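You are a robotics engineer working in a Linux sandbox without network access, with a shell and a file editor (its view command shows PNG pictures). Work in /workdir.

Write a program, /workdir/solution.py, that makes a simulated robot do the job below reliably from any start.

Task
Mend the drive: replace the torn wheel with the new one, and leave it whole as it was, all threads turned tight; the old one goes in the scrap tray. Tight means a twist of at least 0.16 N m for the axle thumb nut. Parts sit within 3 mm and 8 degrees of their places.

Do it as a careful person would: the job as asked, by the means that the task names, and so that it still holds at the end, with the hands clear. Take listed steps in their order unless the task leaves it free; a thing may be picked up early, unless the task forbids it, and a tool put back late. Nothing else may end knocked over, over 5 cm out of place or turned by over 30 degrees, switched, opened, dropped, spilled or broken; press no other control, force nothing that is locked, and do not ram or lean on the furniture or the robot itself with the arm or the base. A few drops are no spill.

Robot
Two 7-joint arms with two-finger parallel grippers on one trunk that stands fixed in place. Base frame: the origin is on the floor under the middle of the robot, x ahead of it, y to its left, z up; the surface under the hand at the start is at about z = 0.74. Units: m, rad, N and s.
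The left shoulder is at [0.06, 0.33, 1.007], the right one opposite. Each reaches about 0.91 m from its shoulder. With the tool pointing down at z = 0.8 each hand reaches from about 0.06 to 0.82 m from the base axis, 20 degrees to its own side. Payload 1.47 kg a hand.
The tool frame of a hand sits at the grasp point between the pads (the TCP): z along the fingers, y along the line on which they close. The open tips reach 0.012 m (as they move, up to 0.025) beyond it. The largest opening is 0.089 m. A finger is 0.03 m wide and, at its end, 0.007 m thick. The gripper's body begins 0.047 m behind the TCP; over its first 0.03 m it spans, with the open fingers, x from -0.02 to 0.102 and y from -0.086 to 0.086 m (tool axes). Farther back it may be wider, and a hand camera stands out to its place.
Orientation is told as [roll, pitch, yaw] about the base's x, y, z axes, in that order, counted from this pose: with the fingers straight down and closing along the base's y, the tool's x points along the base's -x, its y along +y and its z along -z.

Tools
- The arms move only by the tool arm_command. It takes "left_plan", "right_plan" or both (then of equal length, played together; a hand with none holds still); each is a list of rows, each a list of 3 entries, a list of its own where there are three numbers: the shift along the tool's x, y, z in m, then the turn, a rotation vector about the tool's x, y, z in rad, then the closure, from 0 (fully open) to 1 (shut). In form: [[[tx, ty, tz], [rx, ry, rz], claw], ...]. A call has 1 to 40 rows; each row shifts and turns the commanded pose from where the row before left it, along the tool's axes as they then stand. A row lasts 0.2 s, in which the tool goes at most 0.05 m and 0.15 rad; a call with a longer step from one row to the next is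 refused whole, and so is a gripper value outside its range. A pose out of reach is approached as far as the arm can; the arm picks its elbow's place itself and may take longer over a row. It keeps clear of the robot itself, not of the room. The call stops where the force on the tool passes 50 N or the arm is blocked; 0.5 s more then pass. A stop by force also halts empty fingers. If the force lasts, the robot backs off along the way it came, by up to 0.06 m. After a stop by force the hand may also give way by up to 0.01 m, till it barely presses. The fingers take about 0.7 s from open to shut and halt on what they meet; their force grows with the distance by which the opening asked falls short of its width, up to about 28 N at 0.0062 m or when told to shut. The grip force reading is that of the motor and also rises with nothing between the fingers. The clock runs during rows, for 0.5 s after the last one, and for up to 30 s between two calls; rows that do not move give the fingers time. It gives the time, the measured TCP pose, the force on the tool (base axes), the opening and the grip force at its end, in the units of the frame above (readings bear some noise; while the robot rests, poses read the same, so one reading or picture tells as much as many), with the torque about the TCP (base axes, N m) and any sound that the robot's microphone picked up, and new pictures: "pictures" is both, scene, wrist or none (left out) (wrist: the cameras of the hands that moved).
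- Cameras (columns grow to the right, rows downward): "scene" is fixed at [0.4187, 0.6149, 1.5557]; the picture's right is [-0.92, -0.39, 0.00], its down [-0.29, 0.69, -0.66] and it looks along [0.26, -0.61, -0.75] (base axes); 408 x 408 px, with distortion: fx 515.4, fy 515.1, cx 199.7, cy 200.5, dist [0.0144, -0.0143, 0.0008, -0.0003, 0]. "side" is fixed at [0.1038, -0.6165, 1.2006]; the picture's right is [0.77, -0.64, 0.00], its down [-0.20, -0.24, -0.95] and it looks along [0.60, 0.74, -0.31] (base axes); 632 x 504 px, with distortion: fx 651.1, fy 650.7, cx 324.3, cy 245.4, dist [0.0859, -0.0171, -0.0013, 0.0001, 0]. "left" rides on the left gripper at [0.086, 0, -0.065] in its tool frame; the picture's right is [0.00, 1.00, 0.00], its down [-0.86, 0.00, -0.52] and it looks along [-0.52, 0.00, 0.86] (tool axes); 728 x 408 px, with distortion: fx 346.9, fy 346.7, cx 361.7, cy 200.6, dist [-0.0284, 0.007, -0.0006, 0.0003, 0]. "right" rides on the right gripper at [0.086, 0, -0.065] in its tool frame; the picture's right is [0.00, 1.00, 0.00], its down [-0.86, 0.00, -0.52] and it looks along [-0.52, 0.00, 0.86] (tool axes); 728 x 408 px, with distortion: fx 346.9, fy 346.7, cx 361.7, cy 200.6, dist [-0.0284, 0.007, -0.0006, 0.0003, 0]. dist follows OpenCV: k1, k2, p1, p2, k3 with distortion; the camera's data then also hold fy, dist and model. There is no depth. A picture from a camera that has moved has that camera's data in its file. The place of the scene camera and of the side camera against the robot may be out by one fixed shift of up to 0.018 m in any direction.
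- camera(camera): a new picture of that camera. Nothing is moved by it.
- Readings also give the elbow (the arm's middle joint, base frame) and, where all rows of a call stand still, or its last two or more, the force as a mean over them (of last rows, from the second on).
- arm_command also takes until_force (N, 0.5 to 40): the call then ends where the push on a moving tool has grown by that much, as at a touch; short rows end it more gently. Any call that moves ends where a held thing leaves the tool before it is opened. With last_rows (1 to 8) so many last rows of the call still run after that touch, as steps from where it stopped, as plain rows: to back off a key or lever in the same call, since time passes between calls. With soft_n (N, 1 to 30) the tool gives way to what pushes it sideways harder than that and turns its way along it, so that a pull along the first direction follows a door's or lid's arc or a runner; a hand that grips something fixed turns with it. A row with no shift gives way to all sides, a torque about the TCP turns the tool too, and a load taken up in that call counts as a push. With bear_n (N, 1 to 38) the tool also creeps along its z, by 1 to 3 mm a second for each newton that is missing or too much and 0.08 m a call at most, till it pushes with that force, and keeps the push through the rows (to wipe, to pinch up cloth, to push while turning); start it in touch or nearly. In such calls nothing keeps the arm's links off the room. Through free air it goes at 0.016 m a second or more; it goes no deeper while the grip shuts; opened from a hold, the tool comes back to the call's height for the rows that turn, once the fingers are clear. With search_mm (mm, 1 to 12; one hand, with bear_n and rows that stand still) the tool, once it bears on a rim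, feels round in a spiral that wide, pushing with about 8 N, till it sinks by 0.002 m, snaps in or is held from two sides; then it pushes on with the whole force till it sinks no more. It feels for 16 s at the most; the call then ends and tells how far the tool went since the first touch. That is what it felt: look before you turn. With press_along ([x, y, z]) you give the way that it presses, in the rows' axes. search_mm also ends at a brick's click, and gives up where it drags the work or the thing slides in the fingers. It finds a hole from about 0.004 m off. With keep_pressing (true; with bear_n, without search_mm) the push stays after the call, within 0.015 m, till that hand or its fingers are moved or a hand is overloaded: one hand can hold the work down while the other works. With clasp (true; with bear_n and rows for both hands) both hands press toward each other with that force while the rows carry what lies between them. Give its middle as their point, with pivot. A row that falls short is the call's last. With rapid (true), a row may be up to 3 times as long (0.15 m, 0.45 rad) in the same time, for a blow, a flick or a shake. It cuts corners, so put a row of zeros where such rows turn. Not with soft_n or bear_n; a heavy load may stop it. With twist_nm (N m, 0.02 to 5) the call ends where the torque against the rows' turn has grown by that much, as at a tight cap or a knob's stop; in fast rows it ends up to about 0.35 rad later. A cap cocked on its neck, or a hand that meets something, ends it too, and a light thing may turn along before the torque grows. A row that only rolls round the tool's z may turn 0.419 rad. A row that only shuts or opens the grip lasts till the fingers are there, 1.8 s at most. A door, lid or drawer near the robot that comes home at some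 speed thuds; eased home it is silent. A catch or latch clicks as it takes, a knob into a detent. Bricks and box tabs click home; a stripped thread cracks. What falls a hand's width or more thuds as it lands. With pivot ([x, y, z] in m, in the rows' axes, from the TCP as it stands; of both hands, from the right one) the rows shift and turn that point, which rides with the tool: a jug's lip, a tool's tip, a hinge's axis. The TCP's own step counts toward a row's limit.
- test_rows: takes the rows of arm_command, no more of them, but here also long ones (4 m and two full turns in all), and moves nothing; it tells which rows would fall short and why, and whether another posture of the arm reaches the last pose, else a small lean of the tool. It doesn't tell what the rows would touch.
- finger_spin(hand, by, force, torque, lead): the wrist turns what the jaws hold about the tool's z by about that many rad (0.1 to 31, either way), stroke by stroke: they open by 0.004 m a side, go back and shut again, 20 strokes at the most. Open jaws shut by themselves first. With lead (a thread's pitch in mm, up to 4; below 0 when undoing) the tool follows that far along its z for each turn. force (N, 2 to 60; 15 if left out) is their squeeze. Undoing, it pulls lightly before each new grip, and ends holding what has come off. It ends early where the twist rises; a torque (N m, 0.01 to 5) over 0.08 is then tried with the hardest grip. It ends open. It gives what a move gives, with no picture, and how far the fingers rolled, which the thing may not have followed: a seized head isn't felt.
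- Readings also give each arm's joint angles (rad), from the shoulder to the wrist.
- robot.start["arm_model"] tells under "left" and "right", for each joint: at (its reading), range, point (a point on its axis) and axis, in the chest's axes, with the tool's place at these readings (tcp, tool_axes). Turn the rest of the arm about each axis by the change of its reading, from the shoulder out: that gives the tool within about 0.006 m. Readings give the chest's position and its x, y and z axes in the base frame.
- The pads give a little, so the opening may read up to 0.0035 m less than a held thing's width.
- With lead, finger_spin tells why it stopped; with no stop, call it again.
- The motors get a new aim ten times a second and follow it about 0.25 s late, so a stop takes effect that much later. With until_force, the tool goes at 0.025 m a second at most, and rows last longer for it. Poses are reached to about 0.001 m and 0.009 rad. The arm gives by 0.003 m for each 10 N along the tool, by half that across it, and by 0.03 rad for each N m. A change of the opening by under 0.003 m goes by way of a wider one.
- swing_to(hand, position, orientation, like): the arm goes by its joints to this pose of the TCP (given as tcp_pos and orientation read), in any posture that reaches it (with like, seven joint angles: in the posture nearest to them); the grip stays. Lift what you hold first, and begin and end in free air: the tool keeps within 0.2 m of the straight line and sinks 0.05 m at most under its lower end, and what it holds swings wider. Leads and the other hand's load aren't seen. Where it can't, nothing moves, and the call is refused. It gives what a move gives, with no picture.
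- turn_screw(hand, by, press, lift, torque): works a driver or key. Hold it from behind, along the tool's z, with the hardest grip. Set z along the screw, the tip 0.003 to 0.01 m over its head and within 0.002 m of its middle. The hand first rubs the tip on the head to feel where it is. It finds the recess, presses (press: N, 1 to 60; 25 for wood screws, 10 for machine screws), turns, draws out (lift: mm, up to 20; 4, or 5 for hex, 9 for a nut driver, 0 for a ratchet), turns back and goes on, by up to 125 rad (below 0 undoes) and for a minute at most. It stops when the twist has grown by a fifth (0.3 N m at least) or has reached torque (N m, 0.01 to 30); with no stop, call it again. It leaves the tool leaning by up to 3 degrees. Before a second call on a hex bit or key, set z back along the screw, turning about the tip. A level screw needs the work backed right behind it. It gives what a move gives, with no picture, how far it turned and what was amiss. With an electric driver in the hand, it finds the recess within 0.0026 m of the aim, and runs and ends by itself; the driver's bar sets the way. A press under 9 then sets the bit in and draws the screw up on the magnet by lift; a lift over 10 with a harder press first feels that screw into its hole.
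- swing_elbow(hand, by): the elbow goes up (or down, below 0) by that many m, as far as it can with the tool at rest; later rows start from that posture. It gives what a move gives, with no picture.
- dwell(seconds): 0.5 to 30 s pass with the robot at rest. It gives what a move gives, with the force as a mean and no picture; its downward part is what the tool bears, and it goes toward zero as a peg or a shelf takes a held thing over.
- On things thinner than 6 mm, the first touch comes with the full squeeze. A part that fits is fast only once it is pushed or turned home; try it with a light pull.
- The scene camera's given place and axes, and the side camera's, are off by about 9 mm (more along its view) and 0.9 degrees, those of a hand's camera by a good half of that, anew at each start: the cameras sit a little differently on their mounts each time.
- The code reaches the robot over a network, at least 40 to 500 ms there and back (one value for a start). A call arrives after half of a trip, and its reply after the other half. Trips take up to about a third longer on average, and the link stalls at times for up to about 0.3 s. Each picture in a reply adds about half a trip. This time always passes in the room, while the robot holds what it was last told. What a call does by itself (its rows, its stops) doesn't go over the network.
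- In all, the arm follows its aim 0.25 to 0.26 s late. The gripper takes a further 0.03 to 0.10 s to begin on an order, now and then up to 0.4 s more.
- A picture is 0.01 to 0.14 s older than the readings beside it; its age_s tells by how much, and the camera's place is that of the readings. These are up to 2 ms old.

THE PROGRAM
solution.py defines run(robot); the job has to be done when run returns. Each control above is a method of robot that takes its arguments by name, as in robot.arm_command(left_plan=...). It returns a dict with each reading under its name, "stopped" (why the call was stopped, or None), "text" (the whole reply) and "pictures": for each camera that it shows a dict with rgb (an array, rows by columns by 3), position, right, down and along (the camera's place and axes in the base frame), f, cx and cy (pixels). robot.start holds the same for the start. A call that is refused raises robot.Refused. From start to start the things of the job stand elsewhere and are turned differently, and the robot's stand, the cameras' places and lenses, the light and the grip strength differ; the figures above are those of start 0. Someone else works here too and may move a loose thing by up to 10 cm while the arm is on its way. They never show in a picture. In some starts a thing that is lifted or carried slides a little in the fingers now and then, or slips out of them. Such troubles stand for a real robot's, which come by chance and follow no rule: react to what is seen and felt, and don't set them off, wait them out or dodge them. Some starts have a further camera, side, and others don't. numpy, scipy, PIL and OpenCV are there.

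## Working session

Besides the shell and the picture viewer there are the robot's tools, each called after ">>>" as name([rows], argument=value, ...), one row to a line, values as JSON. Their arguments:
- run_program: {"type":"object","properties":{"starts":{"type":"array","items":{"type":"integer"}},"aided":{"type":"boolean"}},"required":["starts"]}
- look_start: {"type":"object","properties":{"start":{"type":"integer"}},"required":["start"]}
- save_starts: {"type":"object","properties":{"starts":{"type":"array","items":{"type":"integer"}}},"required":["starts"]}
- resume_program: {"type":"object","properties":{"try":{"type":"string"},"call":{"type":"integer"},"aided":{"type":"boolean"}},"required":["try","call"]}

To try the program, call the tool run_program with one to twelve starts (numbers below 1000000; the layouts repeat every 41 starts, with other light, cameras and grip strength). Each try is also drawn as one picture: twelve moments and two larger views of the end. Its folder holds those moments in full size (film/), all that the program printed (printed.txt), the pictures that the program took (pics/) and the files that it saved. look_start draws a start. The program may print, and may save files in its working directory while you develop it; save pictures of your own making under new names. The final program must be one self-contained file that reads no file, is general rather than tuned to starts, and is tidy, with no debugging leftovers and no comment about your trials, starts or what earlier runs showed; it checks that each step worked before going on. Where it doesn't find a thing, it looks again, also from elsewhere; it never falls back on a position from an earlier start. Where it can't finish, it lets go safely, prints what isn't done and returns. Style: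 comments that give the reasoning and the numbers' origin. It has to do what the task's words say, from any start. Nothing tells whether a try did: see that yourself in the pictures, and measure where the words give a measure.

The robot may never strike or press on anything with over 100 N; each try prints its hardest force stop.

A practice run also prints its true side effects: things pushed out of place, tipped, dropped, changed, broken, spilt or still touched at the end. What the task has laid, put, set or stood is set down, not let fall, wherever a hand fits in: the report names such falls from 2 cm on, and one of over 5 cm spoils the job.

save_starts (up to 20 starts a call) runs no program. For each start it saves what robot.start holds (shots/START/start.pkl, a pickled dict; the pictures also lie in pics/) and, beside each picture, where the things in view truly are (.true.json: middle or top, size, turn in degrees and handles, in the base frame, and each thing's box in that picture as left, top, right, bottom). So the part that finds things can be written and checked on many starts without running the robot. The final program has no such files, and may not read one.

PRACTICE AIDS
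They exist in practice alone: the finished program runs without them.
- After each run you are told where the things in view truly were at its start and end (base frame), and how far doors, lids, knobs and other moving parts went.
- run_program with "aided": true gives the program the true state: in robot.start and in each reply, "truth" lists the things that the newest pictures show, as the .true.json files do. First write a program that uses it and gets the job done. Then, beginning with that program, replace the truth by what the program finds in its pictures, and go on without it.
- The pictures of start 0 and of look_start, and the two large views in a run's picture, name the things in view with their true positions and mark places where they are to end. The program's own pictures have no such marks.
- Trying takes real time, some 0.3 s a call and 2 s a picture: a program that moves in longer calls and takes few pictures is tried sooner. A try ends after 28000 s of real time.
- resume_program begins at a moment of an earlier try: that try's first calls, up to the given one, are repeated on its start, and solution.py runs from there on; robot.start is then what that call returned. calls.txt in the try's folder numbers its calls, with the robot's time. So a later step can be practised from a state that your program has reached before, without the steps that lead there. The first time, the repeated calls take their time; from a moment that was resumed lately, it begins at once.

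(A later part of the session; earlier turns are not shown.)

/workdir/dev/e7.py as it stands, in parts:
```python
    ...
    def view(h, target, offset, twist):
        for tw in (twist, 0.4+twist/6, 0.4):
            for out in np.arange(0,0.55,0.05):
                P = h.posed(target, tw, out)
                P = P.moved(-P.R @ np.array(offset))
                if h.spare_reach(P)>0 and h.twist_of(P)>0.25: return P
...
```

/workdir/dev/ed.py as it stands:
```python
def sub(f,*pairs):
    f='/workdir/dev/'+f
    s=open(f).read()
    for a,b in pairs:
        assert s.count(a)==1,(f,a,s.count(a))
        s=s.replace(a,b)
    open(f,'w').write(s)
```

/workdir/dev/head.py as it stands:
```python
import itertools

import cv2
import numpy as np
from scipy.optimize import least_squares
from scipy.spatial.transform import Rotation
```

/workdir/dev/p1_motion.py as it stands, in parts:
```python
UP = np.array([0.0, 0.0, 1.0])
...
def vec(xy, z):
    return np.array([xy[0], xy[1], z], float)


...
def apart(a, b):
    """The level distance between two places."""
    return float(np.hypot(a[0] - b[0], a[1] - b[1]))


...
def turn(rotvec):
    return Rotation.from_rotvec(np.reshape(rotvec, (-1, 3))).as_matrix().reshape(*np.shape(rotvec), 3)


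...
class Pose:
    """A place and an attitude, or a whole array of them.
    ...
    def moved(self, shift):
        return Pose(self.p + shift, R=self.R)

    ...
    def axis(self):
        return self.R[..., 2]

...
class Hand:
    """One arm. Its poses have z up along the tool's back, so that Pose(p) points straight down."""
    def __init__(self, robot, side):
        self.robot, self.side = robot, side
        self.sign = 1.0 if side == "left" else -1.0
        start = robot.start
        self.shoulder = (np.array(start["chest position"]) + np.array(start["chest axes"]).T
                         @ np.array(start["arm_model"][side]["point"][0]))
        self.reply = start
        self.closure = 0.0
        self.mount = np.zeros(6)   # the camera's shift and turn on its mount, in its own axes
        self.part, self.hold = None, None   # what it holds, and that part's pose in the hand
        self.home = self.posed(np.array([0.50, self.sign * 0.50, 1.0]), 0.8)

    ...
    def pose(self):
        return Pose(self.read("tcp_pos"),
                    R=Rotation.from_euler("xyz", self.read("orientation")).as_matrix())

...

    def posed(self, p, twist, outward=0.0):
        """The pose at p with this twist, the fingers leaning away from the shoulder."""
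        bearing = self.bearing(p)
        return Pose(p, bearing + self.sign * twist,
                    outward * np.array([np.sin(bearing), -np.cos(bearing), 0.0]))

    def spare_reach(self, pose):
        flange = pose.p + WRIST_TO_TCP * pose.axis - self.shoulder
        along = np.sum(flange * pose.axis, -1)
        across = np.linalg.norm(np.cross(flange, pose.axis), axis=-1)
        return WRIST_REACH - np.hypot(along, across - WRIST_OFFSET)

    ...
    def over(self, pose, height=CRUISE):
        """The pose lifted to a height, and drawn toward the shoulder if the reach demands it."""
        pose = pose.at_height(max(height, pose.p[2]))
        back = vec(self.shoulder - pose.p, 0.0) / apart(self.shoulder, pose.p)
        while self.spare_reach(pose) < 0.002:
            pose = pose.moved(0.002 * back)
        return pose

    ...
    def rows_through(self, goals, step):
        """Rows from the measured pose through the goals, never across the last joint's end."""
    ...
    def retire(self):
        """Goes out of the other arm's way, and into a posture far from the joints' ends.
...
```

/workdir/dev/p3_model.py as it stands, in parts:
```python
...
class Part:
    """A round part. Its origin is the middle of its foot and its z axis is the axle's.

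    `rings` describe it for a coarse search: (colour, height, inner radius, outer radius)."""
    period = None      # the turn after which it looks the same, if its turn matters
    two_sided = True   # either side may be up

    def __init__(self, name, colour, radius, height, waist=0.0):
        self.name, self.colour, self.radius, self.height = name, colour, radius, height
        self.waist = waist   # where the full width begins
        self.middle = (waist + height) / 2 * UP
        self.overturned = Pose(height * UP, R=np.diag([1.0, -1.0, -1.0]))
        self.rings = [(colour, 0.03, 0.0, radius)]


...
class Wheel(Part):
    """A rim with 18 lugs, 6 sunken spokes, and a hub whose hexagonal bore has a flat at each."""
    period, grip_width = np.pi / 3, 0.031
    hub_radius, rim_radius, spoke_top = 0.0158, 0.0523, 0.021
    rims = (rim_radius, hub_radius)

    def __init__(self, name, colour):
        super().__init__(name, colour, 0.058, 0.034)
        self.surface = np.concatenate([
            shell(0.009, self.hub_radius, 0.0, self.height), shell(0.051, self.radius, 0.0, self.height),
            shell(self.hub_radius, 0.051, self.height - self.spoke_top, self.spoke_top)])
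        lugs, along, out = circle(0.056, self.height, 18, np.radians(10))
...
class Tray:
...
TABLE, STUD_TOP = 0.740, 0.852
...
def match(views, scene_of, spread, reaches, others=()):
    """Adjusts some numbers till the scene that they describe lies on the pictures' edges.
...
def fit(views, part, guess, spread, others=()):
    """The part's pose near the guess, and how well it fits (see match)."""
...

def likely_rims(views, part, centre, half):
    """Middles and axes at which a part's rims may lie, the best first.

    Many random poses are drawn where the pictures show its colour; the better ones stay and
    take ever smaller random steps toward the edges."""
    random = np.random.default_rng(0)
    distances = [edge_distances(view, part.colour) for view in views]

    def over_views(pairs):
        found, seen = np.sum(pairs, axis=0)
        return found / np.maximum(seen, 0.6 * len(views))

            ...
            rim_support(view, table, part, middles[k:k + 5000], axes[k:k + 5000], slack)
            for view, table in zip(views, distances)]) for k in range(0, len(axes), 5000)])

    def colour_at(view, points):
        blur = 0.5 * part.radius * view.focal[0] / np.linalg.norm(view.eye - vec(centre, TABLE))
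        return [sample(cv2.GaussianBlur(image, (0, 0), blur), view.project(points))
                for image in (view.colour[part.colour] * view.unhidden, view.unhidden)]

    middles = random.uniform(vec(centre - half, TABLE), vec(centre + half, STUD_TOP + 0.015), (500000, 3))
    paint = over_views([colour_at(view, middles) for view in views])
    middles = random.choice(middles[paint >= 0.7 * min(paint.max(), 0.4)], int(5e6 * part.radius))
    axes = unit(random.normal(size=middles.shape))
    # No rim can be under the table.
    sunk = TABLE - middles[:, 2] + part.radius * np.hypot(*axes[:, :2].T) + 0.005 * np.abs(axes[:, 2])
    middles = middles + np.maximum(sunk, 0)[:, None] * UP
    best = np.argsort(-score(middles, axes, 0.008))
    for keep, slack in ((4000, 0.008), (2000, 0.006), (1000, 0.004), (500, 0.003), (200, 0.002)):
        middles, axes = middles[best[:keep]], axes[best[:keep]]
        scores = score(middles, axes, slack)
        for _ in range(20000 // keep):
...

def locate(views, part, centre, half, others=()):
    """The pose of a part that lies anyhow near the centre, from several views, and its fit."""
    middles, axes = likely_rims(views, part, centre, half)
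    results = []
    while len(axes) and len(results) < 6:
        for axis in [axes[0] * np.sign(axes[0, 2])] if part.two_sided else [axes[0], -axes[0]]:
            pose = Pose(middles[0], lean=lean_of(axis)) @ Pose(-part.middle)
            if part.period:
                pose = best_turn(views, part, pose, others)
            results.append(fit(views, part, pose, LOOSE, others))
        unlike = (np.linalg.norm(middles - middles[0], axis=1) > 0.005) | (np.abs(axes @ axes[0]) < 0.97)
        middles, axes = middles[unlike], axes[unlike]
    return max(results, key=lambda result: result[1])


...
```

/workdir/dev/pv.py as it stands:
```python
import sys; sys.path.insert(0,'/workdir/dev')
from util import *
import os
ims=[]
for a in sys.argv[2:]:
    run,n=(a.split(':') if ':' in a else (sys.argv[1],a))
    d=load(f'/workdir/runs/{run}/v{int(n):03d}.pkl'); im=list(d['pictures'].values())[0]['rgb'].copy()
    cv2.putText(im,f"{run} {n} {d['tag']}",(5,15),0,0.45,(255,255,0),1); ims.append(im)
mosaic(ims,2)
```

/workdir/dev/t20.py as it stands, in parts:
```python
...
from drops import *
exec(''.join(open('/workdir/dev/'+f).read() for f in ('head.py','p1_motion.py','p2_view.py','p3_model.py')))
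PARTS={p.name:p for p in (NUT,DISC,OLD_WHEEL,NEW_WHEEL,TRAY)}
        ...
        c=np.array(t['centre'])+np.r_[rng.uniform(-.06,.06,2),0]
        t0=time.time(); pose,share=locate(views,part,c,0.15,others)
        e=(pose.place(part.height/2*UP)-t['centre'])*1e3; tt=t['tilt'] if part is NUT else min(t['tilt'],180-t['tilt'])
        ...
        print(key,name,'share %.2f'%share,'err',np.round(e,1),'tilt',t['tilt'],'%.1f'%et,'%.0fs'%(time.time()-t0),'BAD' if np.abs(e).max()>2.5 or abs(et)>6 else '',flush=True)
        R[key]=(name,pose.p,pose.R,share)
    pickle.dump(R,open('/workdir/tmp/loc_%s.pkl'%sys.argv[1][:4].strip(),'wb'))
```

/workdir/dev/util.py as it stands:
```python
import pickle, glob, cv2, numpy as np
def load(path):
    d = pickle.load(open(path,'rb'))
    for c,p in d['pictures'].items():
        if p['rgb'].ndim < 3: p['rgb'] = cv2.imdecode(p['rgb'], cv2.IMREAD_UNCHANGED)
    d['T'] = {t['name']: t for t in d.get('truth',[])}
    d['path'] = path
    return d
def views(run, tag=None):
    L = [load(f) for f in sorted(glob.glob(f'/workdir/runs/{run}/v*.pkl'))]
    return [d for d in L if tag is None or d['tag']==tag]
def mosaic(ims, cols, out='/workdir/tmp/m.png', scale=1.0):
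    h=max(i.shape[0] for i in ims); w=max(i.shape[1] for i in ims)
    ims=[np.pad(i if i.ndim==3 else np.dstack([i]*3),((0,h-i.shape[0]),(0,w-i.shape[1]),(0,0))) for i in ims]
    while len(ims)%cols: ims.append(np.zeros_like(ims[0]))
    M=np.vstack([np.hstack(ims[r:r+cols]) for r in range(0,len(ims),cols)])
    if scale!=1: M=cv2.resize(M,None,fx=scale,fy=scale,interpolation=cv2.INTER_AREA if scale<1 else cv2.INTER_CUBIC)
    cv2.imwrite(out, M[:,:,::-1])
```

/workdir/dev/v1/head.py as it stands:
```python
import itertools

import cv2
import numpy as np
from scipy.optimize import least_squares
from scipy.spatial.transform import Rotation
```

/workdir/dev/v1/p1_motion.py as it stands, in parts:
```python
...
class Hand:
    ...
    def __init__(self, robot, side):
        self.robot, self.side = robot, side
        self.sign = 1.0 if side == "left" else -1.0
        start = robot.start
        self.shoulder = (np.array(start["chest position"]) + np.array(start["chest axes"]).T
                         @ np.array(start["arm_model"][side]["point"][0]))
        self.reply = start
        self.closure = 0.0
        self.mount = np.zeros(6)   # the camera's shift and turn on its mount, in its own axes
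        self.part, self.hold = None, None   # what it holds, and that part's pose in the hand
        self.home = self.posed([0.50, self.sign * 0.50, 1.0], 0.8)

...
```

```bash
cd /workdir/dev; cat ../tmp/t20_wheels.txt; python3 summ.py 016_start16 016_start17 016_start28 016_start29 | cut -c1-220
```

```text
16:146 torn wheel share 0.75 err [ 0.2  0.1 -0.6] tilt 12 -0.3 12s 
16:167 new wheel share 0.99 err [ 0.2  0.3 -0. ] tilt 5 -0.5 14s 
17:137 new wheel share 0.45 err [125.6 -48.6  75. ] tilt 13 35.8 16s BAD
18:134 new wheel share 0.62 err [-0.2  0.3  0.7] tilt 60 -0.1 15s 
19:99 torn wheel share 0.86 err [-0.1  0.3 -0.4] tilt 14 -0.2 15s 
19:120 new wheel share 0.79 err [-0.2  0.3  0.1] tilt 42 -0.2 17s 
20:125 torn wheel share 0.83 err [-0.4 -0.4  0.1] tilt 17 0.2 15s 
20:146 new wheel share 0.44 err [121.5   2.4  -0.8] tilt 62 3.2 15s BAD
21:121 torn wheel share 0.97 err [ 0.2 -0.   0.4] tilt 6 -0.4 11s 
21:144 new wheel share 0.95 err [ 0.4  0.4 -0.1] tilt 4 -0.2 13s 
23:112 torn wheel share 0.96 err [ 0.3  0.2 -0. ] tilt 173 -0.3 15s 
23:133 new wheel share 0.98 err [-0.4 -0.  -0.2] tilt 180 0.2 12s 
23:152 new wheel share 0.97 err [ 0.3  0.4 -0.6] tilt 170 -0.4 15s 
25:157 new wheel share 0.88 err [ 0.5 -0.   0.2] tilt 17 0.3 17s 
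26:99 torn wheel share 0.83 err [-0.4  0.5  0.8] tilt 27 0.1 14s 
26:136 new wheel share 1.00 err [ 0.2  0.  -0.1] tilt 6 0.4 20s 
28:140 torn wheel share 0.81 err [ 0.6  0.2 -0.8] tilt 9 -0.4 16s 
28:174 new wheel share 1.00 err [-0.6 -0.4  0.2] tilt 180 0.3 15s 
== 016_start16
13 27.5 calibration_views/use/retire swing_to [0.5013, 0.4988, 1.0001] [-0.002, 0.0, 1.173] F [-0.4, -0.1, 0.0] Tz -0.03 w 0.0887 j237 -0.012 -0.143 -2.334  | 
26 54.6 lookouts/use/retire swing_to [0.4988, -0.5016, 1.0] [-0.002, 0.007, -1.174] F [-0.2, 0.0, -0.3] Tz 0.0 w 0.089 j237 -0.01 -0.208 -2.34  | 
   137 # PRINT Trying again: the nut has moved.
== 016_start17
13 30.5 calibration_views/use/retire swing_to [0.5011, 0.4998, 1.0003] [0.0, 0.0, 1.169] F [-0.5, -0.6, -0.1] Tz -0.04 w 0.0892 j237 -0.009 -0.169 -2.339  | 
45 267.8 carry/travel/move  L4 [0.4461, -0.0391, 0.9204] [-0.005, -0.005, 0.264] F [0.6, 0.1, 0.3] Tz 0.0 w 0.0001 j237 0.279 0.483 -2.009 | stopped in row 2 (left hand): the held thing left the tool; the commanded pose 
   46 # PRINT Trying again: the nut slipped out of the fingers.
   78 # hold torn wheel [0.55, 0.55, 0.26, 0.55, 0.26] [  1.0202  -0.8951 -47.4712] tilt 0.8
== 016_start28
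13 29.4 calibration_views/use/retire swing_to [0.4996, -0.5005, 0.9997] [-0.002, 0.003, -1.166] F [-0.2, -0.1, -0.2] Tz -0.01 w 0.0888 j237 -0.012 -0.14 -2.344  | 
   25 # recognise scrap tray False [0.44, 0.07, 0.17]
104 376.6 lift/rise/move  R9 [0.415, -0.0354, 0.9062] [0.003, 0.0, -0.101] F [0.3, -0.1, 1.1] Tz 0.02 w 0.0002 j237 0.047 0.424 -2.334 | stopped in row 8 (right hand): the held thing left the tool; the commanded pose is 
   105 # PRINT Trying again: the new wheel slipped out of the fingers.
   108 # recognise new wheel True [0.11, 0.58, 1.0] [ 0.4078 -0.022   0.74  ]
117 395.6 lift/rise/move  R9 [0.4065, -0.0222, 0.9208] [-0.005, -0.002, -0.121] F [0.1, -0.7, -0.5] Tz -0.01 w 0.0002 j237 0.037 0.452 -2.276 | stopped in row 9 (right hand): the held thing left the tool; the commanded p
   118 # PRINT Trying again: the new wheel slipped out of the fingers.
   120 # recognise new wheel True [0.2, 0.6, 1.0] [ 0.4054 -0.0352  0.7399]
129 413.0 lift/rise/move  R9 [0.4042, -0.0353, 0.9198] [0.0, 0.002, -0.141] F [-0.9, 0.5, -0.6] Tz 0.02 w 0.0 j237 0.0 0.452 -2.293 | stopped in row 9 (right hand): the held thing left the tool; the commanded pose is now
   130 # PRINT Trying again: the new wheel slipped out of the fingers.
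== 016_start29
13 29.2 calibration_views/use/retire swing_to [0.5006, -0.4996, 1.0] [0.0, 0.0, -1.169] F [0.3, 0.4, 0.0] Tz 0.01 w 0.0887 j237 -0.01 -0.056 -2.339  | 
61 289.9 lift/rise/move  R4 [0.5657, -0.0298, 0.9207] [0.001, 0.002, 0.003] F [0.6, 0.0, 0.6] Tz -0.02 w 0.0 j237 0.515 0.639 -2.407 | stopped in row 4 (right hand): the held thing left the tool; the commanded pose is no
   62 # PRINT Trying again: the disc slipped out of the fingers.
74 309.6 lift/rise/move  R4 [0.565, -0.0303, 0.9199] [0.0, 0.005, 0.002] F [0.3, -0.1, 0.5] Tz -0.03 w 0.0001 j237 0.518 0.644 -2.403 | stopped in row 4 (right hand): the held thing left the tool; the commanded pose is n
   75 # PRINT Trying again: the disc slipped out of the fingers.
   109 # hold torn wheel [0.62, 0.43, 0.27, 0.61, 0.21] [  1.7964   0.8299 -47.5041] tilt 0.2
124 409.8 lift/rise/move  R9 [0.411, -0.1639, 0.9202] [0.005, 0.0, -0.396] F [-0.2, -0.3, 0.3] Tz -0.02 w 0.0 j237 -0.216 0.068 -2.323 {'heard': 'thud', 'stopped in row 9 (right hand)': 'the held thing left the tool; the
   125 # PRINT Trying again: the new wheel slipped out of the fingers.
164 481.2 put_on/slip_on/sink  R5 bear_n=8 search_mm=4 [0.5644, -0.0307, 0.8512] [-0.016, -0.01, 1.059] F [0.6, 1.9, 0.6] Tz 0.03 w 0.045 j237 0.531 -0.398 2.47 {'the right tool went since the first touch': [-0.001, -0.0
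```

```bash
cd /workdir/dev; python3 summ.py 016_start18 | cut -c1-200 | head -20; python3 summ.py 016_start19 016_start20 016_start21 016_start22 016_start23 016_start24 016_start25 | cut -c1-200
```

```text
== 016_start18
13 35.3 calibration_views/use/retire swing_to [0.5007, 0.4996, 1.0] [-0.004, 0.0, 1.166] F [-1.0, -1.2, -0.5] Tz -0.04 w 0.089 j237 -0.014 -0.134 -2.344  | 
26 71.5 lookouts/use/retire swing_to [0.4994, -0.4997, 0.9999] [-0.001, 0.001, -1.17] F [0.1, 0.5, 0.4] Tz 0.02 w 0.0889 j237 -0.014 -0.457 -2.335  | 
47 283.6 take_off/set_down/move  L8 [0.5209, 0.1195, 0.8062] [0.003, -0.004, -1.044] F [0.3, 1.0, 1.0] Tz -0.02 w 0.0 j237 0.37 -0.344 2.395 | stopped in row 8 (left hand): the held thing left the too
   48 # PRINT Trying again: the nut slipped out of the fingers.
64 325.8 carry/travel/move  L40 [0.6376, 0.0704, 0.9195] [0.0, 0.007, 1.813] F [0.4, 0.6, -0.2] Tz -0.01 w 0.0 j237 0.63 -0.368 -1.037 | stopped in row 15 (left hand): the held thing left the tool; th
   65 # PRINT Trying again: the disc slipped out of the fingers.
   67 # recognise disc False [0.0, 0.25, 0.33, 0.08, 0.27, 0.33, 0.1]
   69 # recognise disc False [0.0, 0.43, 0.5, 0.43, 0.5]
   71 # recognise disc False [0.0, 0.36, 0.38, 0.5, 0.4, 0.34, 0.44]
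72 346.4 lookouts/use/retire swing_to [0.4998, 0.5007, 0.9998] [0.0, 0.004, 1.17] F [-0.2, 0.5, -0.7] Tz -0.01 w 0.0887 j237 -0.012 -0.52 -2.339  | 
   74 # recognise disc False [0.03, 0.32, 0.46, 0.22, 0.32, 0.48]
   76 # recognise disc False [0.0]
   79 # recognise disc True [0.0, 0.25, 0.59] [1.0511 0.1036 0.74  ]
85 380.6 take/approach/feel  L6 until_force=6 [0.6142, 0.0198, 0.8468] [0.002, -0.021, 0.0] F [0.1, -0.8, 1.0] Tz 0.0 w 0.0465 j237 0.667 0.009 -2.618 | stopped in row 6 (left hand): the force on the 
   85 # PRINT Trying again: the fingers met something on their way to the torn wheel.
94 397.1 take/approach/feel  L6 until_force=6 [0.6145, 0.02, 0.8471] [0.001, -0.019, -0.002] F [0.5, 0.2, 1.3] Tz -0.01 w 0.0467 j237 0.668 0.038 -2.608 | stopped in row 6 (left hand): the force on th
   94 # PRINT Trying again: the fingers met something on their way to the torn wheel.
102 412.1 take/approach/feel  L6 until_force=6 [0.6149, 0.0199, 0.8467] [0.009, -0.012, 0.004] F [-0.8, -0.9, 0.4] Tz 0.0 w 0.0466 j237 0.677 0.063 -2.59 | stopped in row 6 (left hand): the force on t
   102 # PRINT Trying again: the fingers met something on their way to the torn wheel.
== 016_start19
13 29.5 calibration_views/use/retire swing_to [0.5011, 0.4993, 1.0001] [-0.002, 0.0, 1.168] F [-0.3, -0.5, -0.3] Tz 0.0 w 0.0887 j237 -0.012 -0.105 -2.342  | 
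26 58.3 lookouts/use/retire swing_to [0.5005, -0.4988, 1.0001] [0.002, 0.003, -1.169] F [-0.2, 1.0, -0.2] Tz 0.0 w 0.0888 j237 -0.012 -0.281 -2.339  | 
   82 # hold torn wheel [0.62, 0.63, 0.24, 0.62, 0.22] [ -0.4533   0.7622 -47.3508] tilt 0.1
== 016_start20
13 29.3 calibration_views/use/retire swing_to [0.4994, -0.5009, 0.9997] [0.0, -0.003, -1.167] F [-0.2, -1.6, 0.2] Tz 0.0 w 0.089 j237 -0.014 -0.152 -2.34  | 
   83 # hold torn wheel [0.65, 0.61, 0.24, 0.64, 0.22] [ -0.7393   0.0691 -47.8751] tilt 0.4
== 016_start21
13 28.4 calibration_views/use/retire swing_to [0.4985, -0.5006, 1.0] [0.001, -0.005, -1.167] F [-0.3, 0.1, -0.4] Tz 0.04 w 0.0889 j237 -0.019 -0.068 -2.34  | 
   25 # recognise new wheel False [0.31, 0.41, 0.48, 0.48, 0.42, 0.42, 0.35, 0.37, 0.51, 0.52, 0.35, 0.38]
   27 # recognise new wheel False [0.23, 0.31, 0.01, 0.0, 0.21, 0.26, 0.28, 0.26, 0.0, 0.01, 0.19, 0.19]
   102 # hold torn wheel [0.67, 0.69, 0.27, 0.67, 0.24] [  0.5606   0.0185 -48.9321] tilt 0.3
== 016_start22
13 28.6 calibration_views/use/retire swing_to [0.5003, 0.4992, 1.0005] [-0.004, 0.0, 1.17] F [-0.5, 0.0, 0.4] Tz 0.01 w 0.0889 j237 -0.016 -0.056 -2.34  | 
== 016_start23
13 29.2 calibration_views/use/retire swing_to [0.4995, -0.5004, 1.0005] [0.003, 0.0, -1.171] F [0.2, 0.3, 0.1] Tz -0.04 w 0.0887 j237 -0.016 -0.044 -2.342  | 
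   25 # recognise new wheel False [0.28, 0.27, 0.42, 0.39, 0.35, 0.38, 0.24, 0.26, 0.38, 0.43, 0.39, 0.4]
   27 # recognise new wheel False [0.24, 0.28, 0.21, 0.21, 0.3, 0.33, 0.25, 0.29, 0.2, 0.21, 0.25, 0.34]
   30 # recognise new wheel False [0.28, 0.31, 0.3, 0.36, 0.2, 0.24, 0.3, 0.32, 0.31, 0.33, 0.21, 0.26]
   107 # hold torn wheel [0.63, 0.62, 0.18, 0.65, 0.23] [ -1.777   -0.2604 -48.3854] tilt 0.2
133 438.7 put_on/slip_on/sink  R5 bear_n=8 search_mm=4 [0.6146, -0.13, 0.8398] [0.016, 0.016, -0.523] F [-0.2, -0.7, -1.4] Tz -0.01 w 0.0343 j237 0.583 0.469 -2.098 {'the right tool went since the fir
== 016_start24
13 30.5 calibration_views/use/retire swing_to [0.5009, -0.4994, 0.9997] [0.004, -0.002, -1.166] F [-0.6, -0.2, 0.5] Tz -0.01 w 0.0886 j237 -0.014 -0.202 -2.34  | 
   86 # hold torn wheel [0.64, 0.62, 0.23, 0.64, 0.25] [  0.2888   0.0111 -47.7802] tilt 0.1
111 411.1 put_on/slip_on/sink  R5 bear_n=8 search_mm=4 [0.5649, -0.0285, 0.84] [-0.002, 0.024, 1.592] F [-2.5, -3.9, 9.1] Tz 0.0 w 0.0345 j237 0.538 0.054 2.133 {'the right tool went since the first t
== 016_start25
13 29.1 calibration_views/use/retire swing_to [0.5007, -0.4996, 0.9998] [0.0, -0.004, -1.168] F [0.0, 0.4, -0.7] Tz 0.02 w 0.0889 j237 -0.012 -0.15 -2.339  | 
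26 56.6 lookouts/use/retire swing_to [0.5007, 0.4988, 1.0002] [0.0, 0.0, 1.166] F [0.3, -0.3, -0.4] Tz 0.0 w 0.0888 j237 -0.014 -0.197 -2.339  | 
   97 # recognise new wheel True [0.02, 0.68, 0.91] [ 0.4649 -0.293   0.74  ]
   97 # PRINT Trying again: the new wheel has moved.
```

```bash
cd /workdir/runs; grep -h DROP 015_*/printed.txt | sort -s -k2,2 | sed 's/np.float64//g; s/array//' | cut -c1-100 | awk '{$1="";print}' | column -c 200 | head -70; grep -h "left the tool" 01[2346]_*/calls_log.txt | awk '{print $3, $4, $5, $6, $7, $8}' | cut -c1-100
```

```text
take/lift/feel left_plan=8 until_force=10 [0.5657, 0.0198, 0.8807]
take/lift/feel left_plan=16 until_force=10 [0.5651, 0.0205, 0.8912]
lift/rise/move left_plan=10 [0.4823, 0.1686, 0.896] [-0.001,
take_off/set_down/move right_plan=8 [0.4796, -0.099, 0.8042] [-0.005,
lift/rise/move right_plan=10 [0.5409, -0.2611, 0.8804] [-0.007,
carry/travel/move left_plan=4 [0.4461, -0.0391, 0.9204] [-0.005,
take_off/set_down/move left_plan=8 [0.5209, 0.1195, 0.8062] [0.003,
carry/travel/move left_plan=40 [0.6376, 0.0704, 0.9195] [0.0,
lift/rise/move right_plan=9 [0.415, -0.0354, 0.9062] [0.003,
lift/rise/move right_plan=9 [0.4065, -0.0222, 0.9208] [-0.005,
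lift/rise/move right_plan=9 [0.4042, -0.0353, 0.9198] [0.0,
lift/rise/move right_plan=4 [0.5657, -0.0298, 0.9207] [0.001,
lift/rise/move right_plan=4 [0.565, -0.0303, 0.9199] [0.0,
lift/rise/move right_plan=9 [0.411, -0.1639, 0.9202] [0.005,bash: column: command not found
```

```bash
cd /workdir/runs; python3 - <<'E'
import glob,re,numpy as np
R={}
for f in sorted(glob.glob('015_*/printed.txt')):
    for l in open(f):
        m=re.match(r'DROP (.*) r (\S+) (.*) (\d+)$',l.strip())
        if m:
            v=re.findall(r'-?\d+\.?\d*',m.group(3))
            if len(v)<4: R.setdefault(m.group(1),[]).append(f'{f[9:11]}:none'); continue
            x,y,z,t=map(float,v)
            R.setdefault(m.group(1),[]).append(f'{f[9:11]}:{int(m.group(4))+2} drop{float(m.group(2))*1e3:.0f} r{np.hypot(x,y)*1e3:.0f} z{z*1e3:.0f} t{t:.0f}')
for k,v in R.items(): print(k); print(' | '.join(v))
E
```

```text
nut
16:47 drop31 r137 z748 t0 | 16:62 drop40 r43 z766 t90 | 17:48 drop11 r91 z756 t90 | 18:46 drop45 r75 z752 t34 | 19:48 drop91 r64 z761 t167 | 20:48 drop25 r128 z748 t0 | 20:62 drop64 r41 z827 t49 | 21:47 drop89 r83 z756 t143 | 22:47 drop85 r170 z748 t180 | 22:72 drop65 r39 z780 t106 | 23:52 drop8 r69 z762 t164 | 24:47 drop89 r86 z748 t0 | 24:64 drop78 r179 z748 t180 | 24:89 drop51 r123 z748 t180 | 25:48 drop92 r123 z748 t180 | 25:69 drop17 r35 z799 t115 | 26:46 drop38 r46 z766 t90 | 28:49 drop16 r0 z854 t0 | 28:83 drop18 r3 z854 t27
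disc
16:83 drop38 r126 z746 t0 | 16:102 drop28 r160 z746 t180 | 16:125 drop64 r39 z827 t125 | 17:69 drop11 r1 z832 t0 | 17:83 drop50 r34 z832 t0 | 18:66 drop89 r67 z760 t170 | 19:68 drop46 r38 z832 t0 | 20:81 drop64 r39 z829 t151 | 21:67 drop34 r215 z746 t0 | 21:83 drop77 r236 z763 t90 | 22:92 drop88 r91 z746 t0 | 22:108 drop73 r1945 z23 t90 | 23:74 drop81 r168 z746 t0 | 23:91 drop55 r37 z828 t26 | 24:114 drop24 r53 z832 t168 | 25:89 drop11 r0 z832 t0 | 25:104 drop48 r37 z832 t0 | 26:67 drop35 r39 z828 t145 | 28:105 drop61 r38 z828 t26
torn wheel
16:146 drop91 r154 z772 t12 | 17:102 drop50 r1 z809 t0 | 17:112 drop50 r1 z809 t0 | 17:122 drop50 r1 z809 t0 | 18:92 drop126 r158 z757 t0 | 18:108 drop16 r0 z809 t0 | 19:84 drop46 r0 z809 t0 | 19:99 drop111 r90 z770 t14 | 20:97 drop64 r0 z809 t0 | 20:111 drop125 r142 z757 t0 | 20:124 drop89 r90 z772 t17 | 21:107 drop116 r118 z757 t0 | 21:121 drop129 r119 z762 t6 | 23:112 drop68 r163 z763 t173 | 24:135 drop21 r1342 z60 t77 | 25:119 drop48 r0 z809 t0 | 25:130 drop48 r0 z809 t0 | 25:141 drop48 r0 z809 t0 | 26:84 drop35 r0 z809 t0 | 26:99 drop92 r80 z780 t27 | 28:123 drop61 r0 z809 t0 | 28:139 drop118 r102 z775 t9
new wheel
16:167 drop121 r118 z761 t5 | 17:137 drop124 r155 z773 t13 | 18:121 drop128 r148 z757 t0 | 18:134 drop115 r80 z798 t60 | 19:120 drop53 r47 z830 t42 | 20:146 drop32 r15 z851 t62 | 21:131 drop129 r183 z757 t0 | 21:144 drop24 r2 z832 t4 | 23:133 drop34 r149 z757 t180 | 23:152 drop83 r77 z800 t170 | 25:156 drop119 r156 z776 t17 | 26:119 drop40 r296 z757 t0 | 26:136 drop116 r100 z763 t6 | 28:160 drop118 r150 z757 t0 | 28:174 drop62 r197 z757 t180 | 28:194 drop41 r162 z757 t0
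```

```bash
cd /workdir/dev; python3 - <<'E'
from util import *
import os
ims=[]
for s in (0,9,21,27):
    d=load(f'/workdir/shots/{s}/start.pkl')
    print(s,list(d['pictures']))
    for c in ('side','scene'):
        if c in d['pictures']: ims.append(d['pictures'][c]['rgb']); break
mosaic(ims,2)
E
python3 pv.py 015_start17 137 139 141 143; cp ../tmp/m.png ../tmp/m2.png;  python3 - <<'E'
import sys; sys.path.insert(0,'/workdir/dev')
from util import *
ims=[]
for s in (0,9,21,27):
    d=load(f'/workdir/shots/{s}/start.pkl')
    for c in ('side','scene'):
        if c in d['pictures']: ims.append(d['pictures'][c]['rgb']); break
mosaic(ims,2,scale=0.8)
E
grep VIEWS ../runs/015_start17/printed.txt ../runs/015_start20/printed.txt | tail -12
```

```text
0 ['scene', 'right', 'left', 'side']
9 ['scene', 'right', 'left', 'side']
21 ['scene', 'right', 'left', 'side']
27 ['scene', 'right', 'left', 'side']
../runs/015_start17/printed.txt:VIEWS disc [84, 86, 88, 90]
../runs/015_start17/printed.txt:VIEWS torn wheel [102]
../runs/015_start17/printed.txt:VIEWS torn wheel [112]
../runs/015_start17/printed.txt:VIEWS torn wheel [122]
../runs/015_start17/printed.txt:VIEWS new wheel [137, 139, 141, 143]
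../runs/015_start20/printed.txt:VIEWS nut [48]
../runs/015_start20/printed.txt:VIEWS nut [62, 64, 66, 68]
../runs/015_start20/printed.txt:VIEWS disc [81, 83, 85, 87]
../runs/015_start20/printed.txt:VIEWS torn wheel [97]
../runs/015_start20/printed.txt:VIEWS torn wheel [111]
../runs/015_start20/printed.txt:VIEWS torn wheel [125, 127, 129, 131]
../runs/015_start20/printed.txt:VIEWS new wheel [146, 148, 150, 152]
```

View /workdir/tmp/m.png

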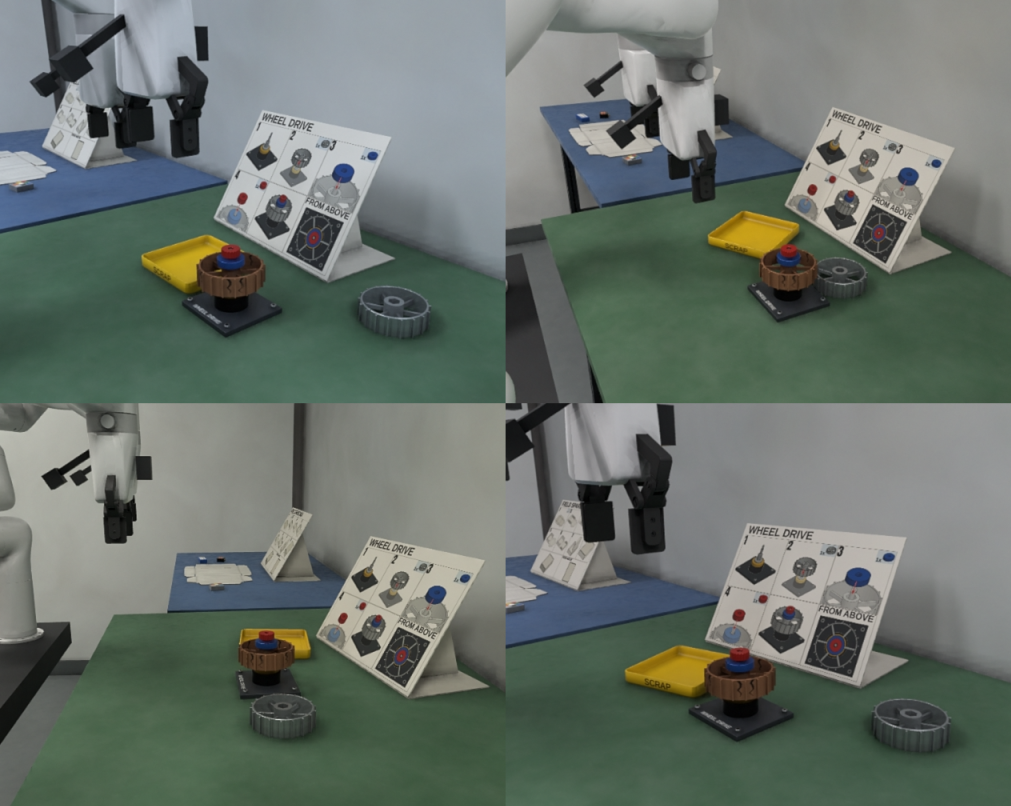

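```bash
cd /workdir/dev; python3 pv.py x 015_start17:137 015_start17:141 015_start20:146 015_start20:150; python3 - <<'E'
import cv2
m=cv2.imread('/workdir/tmp/m.png'); cv2.imwrite('/workdir/tmp/m.png',cv2.resize(m,None,fx=.75,fy=.75,interpolation=cv2.INTER_AREA))
E
```

```text
(no output)
```

View /workdir/tmp/m.png

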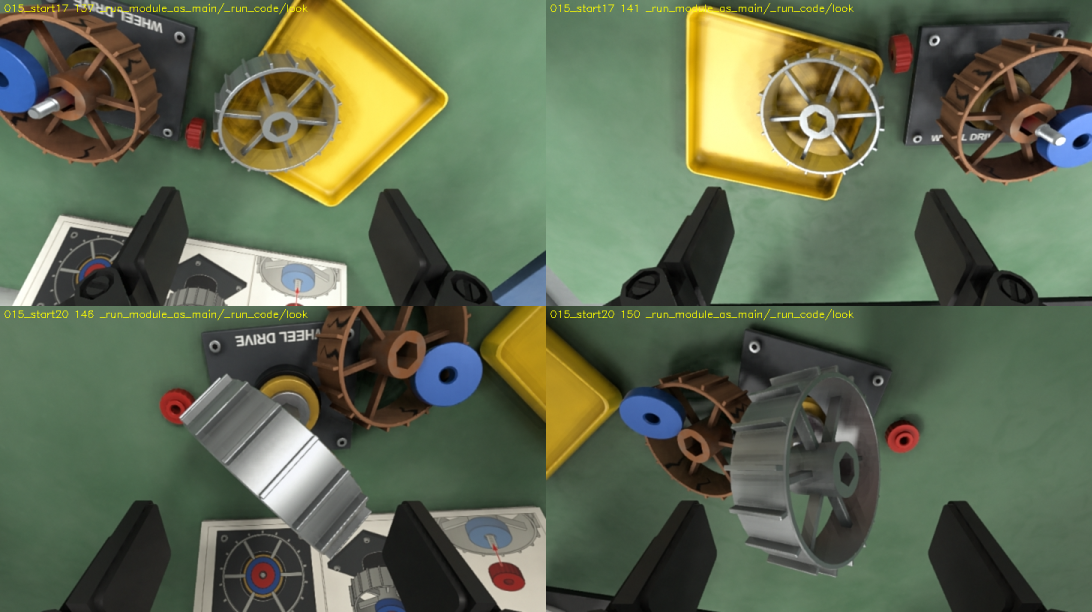

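```bash
cd /workdir/dev; python3 - <<'E'
from ed import sub
sub('p3_model.py',
('def likely_rims(views, part, centre, half):','def likely_rims(views, part, low, high):'),
('np.linalg.norm(view.eye - vec(centre, TABLE))','np.linalg.norm(view.eye - vec((low + high) / 2, TABLE))'),
('''    middles = random.uniform(vec(centre - half, TABLE), vec(centre + half, STUD_TOP + 0.015), (500000, 3))
    paint = over_views([colour_at(view, middles) for view in views])
    middles = random.choice(middles[paint >= 0.7 * min(paint.max(), 0.4)], int(5e6 * part.radius))
''','''    middles = random.uniform(vec(low, TABLE), vec(high, STUD_TOP + 0.015), (500000, 3))
    paint = over_views([colour_at(view, middles) for view in views]).astype(float)
    odds = np.minimum(paint, part.filling) ** 6 + 1e-30
    middles = random.choice(middles, int(5e6 * part.radius), p=odds / odds.sum())
'''),
('''def locate(views, part, centre, half, others=()):
    """The pose of a part that lies anyhow near the centre, from several views, and its fit."""
    middles, axes = likely_rims(views, part, centre, half)
''','''def locate(views, part, low, high, others=()):
    """The pose of a part that lies anyhow between two corners, from several views, and its fit."""
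    middles, axes = likely_rims(views, part, low, high)
'''),
('''    two_sided = True   # either side may be up
''','''    two_sided = True   # either side may be up
    filling = 0.4      # how much of its surroundings in a picture has its colour, at the least
'''),
('''    period, grip_width = np.pi / 3, 0.031
''','''    period, grip_width, filling = np.pi / 3, 0.031, 0.12
'''))
sub('t20.py',('pose,share=locate(views,part,c,0.15,others)',"pose,share=locate(views,part,c[:2]-.15,np.minimum(c[:2]+.15,[D[0]['axle'][0][0]+.17,9]),others)"),
("R[key]=(name,pose.p,pose.R,share)","R[key]=(name,np.array(pose.p),np.array(pose.R),share)"))
E
(python3 t20.py "new wheel" > ../tmp/a.txt 2>&1 &); python3 t20.py "nut,disc" ; cat ../tmp/a.txt
```

```text
16:62 nut share 0.65 err [ 0.3  0.1 -0. ] tilt 90 -1.2 5s 
16:103 disc share 0.91 err [-0.6  0.3  1.9] tilt 180 0.9 5s 
16:125 disc share 0.84 err [ 0.4 -0.3  0.6] tilt 125 0.9 5s 
17:48 nut share 0.75 err [ 0.9 -1.2  1.2] tilt 90 -0.0 4s 
17:84 disc share 0.89 err [ 0.1 -0.9 -0.1] tilt 0 0.8 5s 
18:46 nut share 0.95 err [-0.1 -0.3  0.9] tilt 34 -1.2 4s 
18:68 disc share 0.87 err [-0.  -0.5 -0.2] tilt 170 -0.5 5s 
19:48 nut share 0.87 err [-0.4  0.4  0.9] tilt 167 2.7 4s 
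19:68 disc share 0.91 err [ 0.1  0.2 -0. ] tilt 0 0.4 5s 
20:62 nut share 0.91 err [-0.5  0.1  0.5] tilt 49 -0.3 5s 
20:81 disc share 0.96 err [-0.1  0.1  0.1] tilt 151 -0.1 6s 
21:47 nut share 0.91 err [0.4 0.6 0.3] tilt 143 2.0 6s 
21:84 disc share 0.88 err [-0.1  0.2  0.1] tilt 90 -0.8 7s 
22:50 nut share 0.88 err [-0.3  0.8  1. ] tilt 180 -1.8 7s 
22:72 nut share 0.48 err [-0.6  0.1  0.7] tilt 106 0.1 6s 
23:52 nut share 0.93 err [0.3 0.1 0.7] tilt 164 0.0 6s 
23:91 disc share 0.92 err [-0.1  0.5  0.2] tilt 26 0.4 6s 
24:66 nut share 0.87 err [0.  0.5 0.5] tilt 180 -2.6 6s 
24:90 nut share 0.86 err [-0.4 -0.   0.4] tilt 180 -1.9 6s 
24:114 disc share 0.95 err [-0.9  0.2  0.4] tilt 168 0.5 7s 
25:48 nut share 0.87 err [-0.2 -0.8  0.9] tilt 180 -2.6 6s 
25:69 nut share 0.61 err [-0.1  0.  -0. ] tilt 115 -0.2 6s 
25:104 disc share 0.90 err [ 0.1  0.  -0.3] tilt 0 0.9 7s 
26:46 nut share 0.66 err [0.2 0.3 0.6] tilt 90 0.4 5s 
26:67 disc share 0.93 err [ 0.2 -0.1  0.7] tilt 145 0.2 5s 
28:83 nut share 0.93 err [ 0.1 -0.2  0.3] tilt 27 -1.3 5s 
28:105 disc share 0.68 err [ 0.1 -0.5  0.2] tilt 26 2.0 5s 
16:167 new wheel share 0.99 err [ 0.2  0.2 -0. ] tilt 5 -0.5 15s 
17:137 new wheel share 0.92 err [ 0.8 -0.5  0.5] tilt 13 0.7 14s 
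18:134 new wheel share 0.63 err [-0.2  0.3  0.7] tilt 60 -0.1 13s 
19:120 new wheel share 0.78 err [-0.2  0.3  0.1] tilt 42 -0.2 18s 
20:146 new wheel share 0.47 err [142.6 -21.4 -46.7] tilt 62 2.8 23s BAD
21:144 new wheel share 0.94 err [ 0.4  0.4 -0.1] tilt 4 -0.1 24s 
23:133 new wheel share 0.99 err [-0.3 -0.1 -0.2] tilt 180 0.3 22s 
23:152 new wheel share 0.97 err [ 0.3  0.4 -0.6] tilt 170 -0.4 16s 
```

```bash
cd /workdir/dev; python3 - <<'E'
from util import *
d=load('/workdir/shots/0/start.pkl')
for side in ('left','right'):
    m=d['arm_model'][side]; print(side,m['range'],m['at'])
E
cat > e9.py <<'E'

def run(robot):
    import pickle
    rng=np.random.default_rng(int(robot.start['pictures']['scene']['rgb'].sum()))
    hands=[Hand(robot,'left'),Hand(robot,'right')]
    for h in hands: h.retire()
    out=[]
    for k in range(260):
        h=hands[k%2]
        p=np.array([rng.uniform(.38,.72),h.sign*rng.uniform(-.1,.35),rng.uniform(.76,.85)])
        tw=rng.uniform(.5,5.78); phi=rng.choice([-.55,.5,.8,1.05,1.05])
        goal=h.posed(p,tw)@Pose(np.zeros(3),0.0,[0,phi,0])
        if h.spare_reach(goal.moved(.03*UP))<0: continue
        rows=h.rows_through([h.over(goal),goal],0.03)
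        big=[]
        for i in range(0,len(rows),3):
            T=np.zeros(3); R=np.eye(3)
            for r in rows[i:i+3]: T=T+R@r[0]; R=R@turn(np.array(r[1]))
            big.append([T.tolist(),Rotation.from_matrix(R).as_rotvec().tolist(),0.0])
        try: r=robot.test_rows(**{h.side+'_plan':big})
        except robot.Refused as e: print('ref',e); continue
        b=h.bearing(p); outw=-(goal.axis[0]*np.cos(b)+goal.axis[1]*np.sin(b))
        out.append(dict(side=h.side,p=p,tw=tw,phi=phi,out=outw,spare=h.spare_reach(goal),n=len(big),r={k:v for k,v in r.items() if k!='pictures'},dist=apart(p,h.shoulder)))
    pickle.dump(out,open('tr.pkl','wb')); print(len(out))
E
python3 - <<'E'
import sys; sys.path.insert(0,'/workdir/dev')
from ed import sub
import os; os.chdir('/workdir/dev')
sub('p1_motion.py',('''    def posed(self, p, twist, outward=0.0):
        """The pose at p with this twist, the fingers leaning away from the shoulder."""
        bearing = self.bearing(p)''','''    def posed(self, p, twist, outward=0.0):
        """The pose at p with this twist, the fingers leaning away from the shoulder."""
        bearing = self.bearing(np.array(p))'''),('self.posed(np.array([0.50, self.sign * 0.50, 1.0]), 0.8)','self.posed([0.50, self.sign * 0.50, 1.0], 0.8)'))
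E
cat head.py p1_motion.py p2_view.py e9.py > ../solution.py
```

```text
left [[-3.05433, 3.05433], [-2.02458, 2.05949], [-3.05433, 3.05433], [-0.05236, 3.15905], [-3.05433, 3.05433], [-1.65806, 3.10669], [-3.05433, 3.05433]] [0.6257, -0.22497, -0.17349, 2.0656, -0.03997, 1.298, -2.67384]
right [[-3.05433, 3.05433], [-2.02458, 2.05949], [-3.05433, 3.05433], [-0.05236, 3.15905], [-3.05433, 3.05433], [-1.65806, 3.10669], [-3.05433, 3.05433]] [0.97651, -0.33528, -0.30456, 2.02266, -0.09931, 1.44077, -2.44102]
```

>>> run_program(starts=[0,1,2], aided=true)

```text
start 0: the program ran to its end; ended at 77 s after 220 calls; force stops 0; side effects: none; picture: runs/017_start0/film.png
truly, at the start (base frame, m): new wheel middle [0.754, -0.174, 0.757], turned -62.0 degrees; clamp disc middle [0.565, 0.02, 0.832], turned -90.0 degrees; axle thumb nut middle [0.565, 0.02, 0.846], turned -90.0 degrees; torn wheel middle [0.565, 0.02, 0.809], turned -90.0 degrees; scrap top [0.612, 0.193, 0.744], turned -88.0 degrees; scrap tray middle [0.612, 0.193, 0.752], turned -88.0 degrees
truly, at the end (base frame, m): new wheel middle [0.754, -0.174, 0.757], turned -62.0 degrees; clamp disc middle [0.565, 0.02, 0.832], turned -90.0 degrees; axle thumb nut middle [0.565, 0.02, 0.846], turned -90.0 degrees; torn wheel middle [0.565, 0.02, 0.809], turned -90.0 degrees; scrap top [0.612, 0.193, 0.744], turned -88.0 degrees; scrap tray middle [0.612, 0.193, 0.752], turned -88.0 degrees
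218

start 1: the program ran to its end; ended at 52 s after 224 calls; force stops 0; side effects: none; picture: runs/017_start1/film.png
truly, at the start (base frame, m): new wheel middle [0.667, -0.329, 0.757], turned -134.0 degrees; clamp disc middle [0.565, -0.13, 0.832], turned -90.0 degrees; axle thumb nut middle [0.565, -0.13, 0.846], turned -90.0 degrees; torn wheel middle [0.565, -0.13, 0.809], turned -90.0 degrees; scrap top [0.606, 0.138, 0.744], turned -105.0 degrees; scrap tray middle [0.606, 0.138, 0.752], turned -105.0 degrees
truly, at the end (base frame, m): new wheel middle [0.667, -0.329, 0.757], turned -134.0 degrees; clamp disc middle [0.565, -0.13, 0.832], turned -90.0 degrees; axle thumb nut middle [0.565, -0.13, 0.846], turned -90.0 degrees; torn wheel middle [0.565, -0.13, 0.809], turned -90.0 degrees; scrap top [0.606, 0.138, 0.744], turned -105.0 degrees; colour tile middle [0.505, 0.82, 0.749], turned -82.0 degrees
222

start 2: the program ran to its end; ended at 54 s after 224 calls; force stops 0; side effects: none; picture: runs/017_start2/film.png
truly, at the start (base frame, m): new wheel middle [0.555, -0.167, 0.757], turned -107.0 degrees; clamp disc middle [0.615, 0.07, 0.832], turned -90.0 degrees; axle thumb nut middle [0.615, 0.07, 0.846], turned -90.0 degrees; torn wheel middle [0.615, 0.07, 0.809], turned -90.0 degrees; scrap top [0.555, 0.257, 0.744], turned -75.0 degrees; scrap tray middle [0.555, 0.257, 0.752], turned -75.0 degrees
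truly, at the end (base frame, m): new wheel middle [0.555, -0.167, 0.757], turned -107.0 degrees; clamp disc middle [0.615, 0.07, 0.832], turned -90.0 degrees; axle thumb nut middle [0.615, 0.07, 0.846], turned -90.0 degrees; torn wheel middle [0.615, 0.07, 0.809], turned -90.0 degrees; scrap top [0.555, 0.257, 0.744], turned -75.0 degrees; scrap tray middle [0.555, 0.257, 0.752], turned -75.0 degrees
222
```

```bash
cd /workdir/dev; python3 - <<'E'
import pickle,glob,numpy as np
O=sum((pickle.load(open(f,'rb')) for f in glob.glob('/workdir/runs/017_*/tr.pkl')),[])
bad=[o for o in O if any('short' in k for k in o['r'])]
print(len(O),len(bad)); print(O[0]['r']['text'][:300]); print(bad[0]['r']['text'][:600])
import re
for phi in (-.55,.5,.8,1.05):
    L=[o for o in O if o['phi']==phi]
    s=''
    for lo in np.arange(.5,5.7,.53):
        M=[o for o in L if lo<=o['tw']<lo+.53]; s+=' %d/%d'%(sum(any('short' in k for k in o['r']) for o in M),len(M))
    print(phi,s)
for o in sorted(bad,key=lambda o:(o['phi'],o['tw']))[:70]:
    t=[v for k,v in o['r'].items() if 'short' in k][0]
    print('%.2f tw%.1f out%.2f d%.2f sp%.3f n%d'%(o['phi'],o['tw'],o['out'],o['dist'],o['spare'],o['n']),str(t)[:90])
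E
```

```text
662 5
every row is in reach
left hand would fall short: row 12 (row 12: the arm would meet the robot's body; short by 0.024 m and 0.192 rad; another posture of the arm reaches the last pose)
-0.55  0/8 0/16 0/12 0/13 0/6 0/5 0/12 1/14 1/14 0/19
0.5  0/14 0/11 0/18 0/18 0/15 0/16 0/15 0/10 0/14 0/14
0.8  0/9 0/7 0/14 0/10 0/19 1/13 0/15 0/19 0/13 0/6
1.05  0/16 0/24 0/35 0/24 0/37 0/25 2/39 0/30 0/33 0/10
-0.55 tw4.7 out-0.01 d0.71 sp0.002 n16 row 12, 13 (row 12: the arm is stretched; short by 0.02 m and 0.122 rad; another posture o
-0.55 tw4.8 out0.07 d0.70 sp0.029 n15 row 11, 12 (row 11: the arm is stretched; short by 0.027 m and 0.192 rad; another posture 
0.80 tw3.7 out0.62 d0.36 sp0.482 n12 row 11 (row 11: the arm would meet the robot's body; short by 0.006 m and 0.035 rad; anoth
1.05 tw4.1 out0.50 d0.38 sp0.408 n15 row 12 (row 12: the arm would meet the robot's body; short by 0.024 m and 0.192 rad; anoth
1.05 tw4.2 out0.44 d0.48 sp0.304 n16 row 15 (row 15: the arm would meet the robot's body; short by 0.009 m and 0.035 rad; anoth
```

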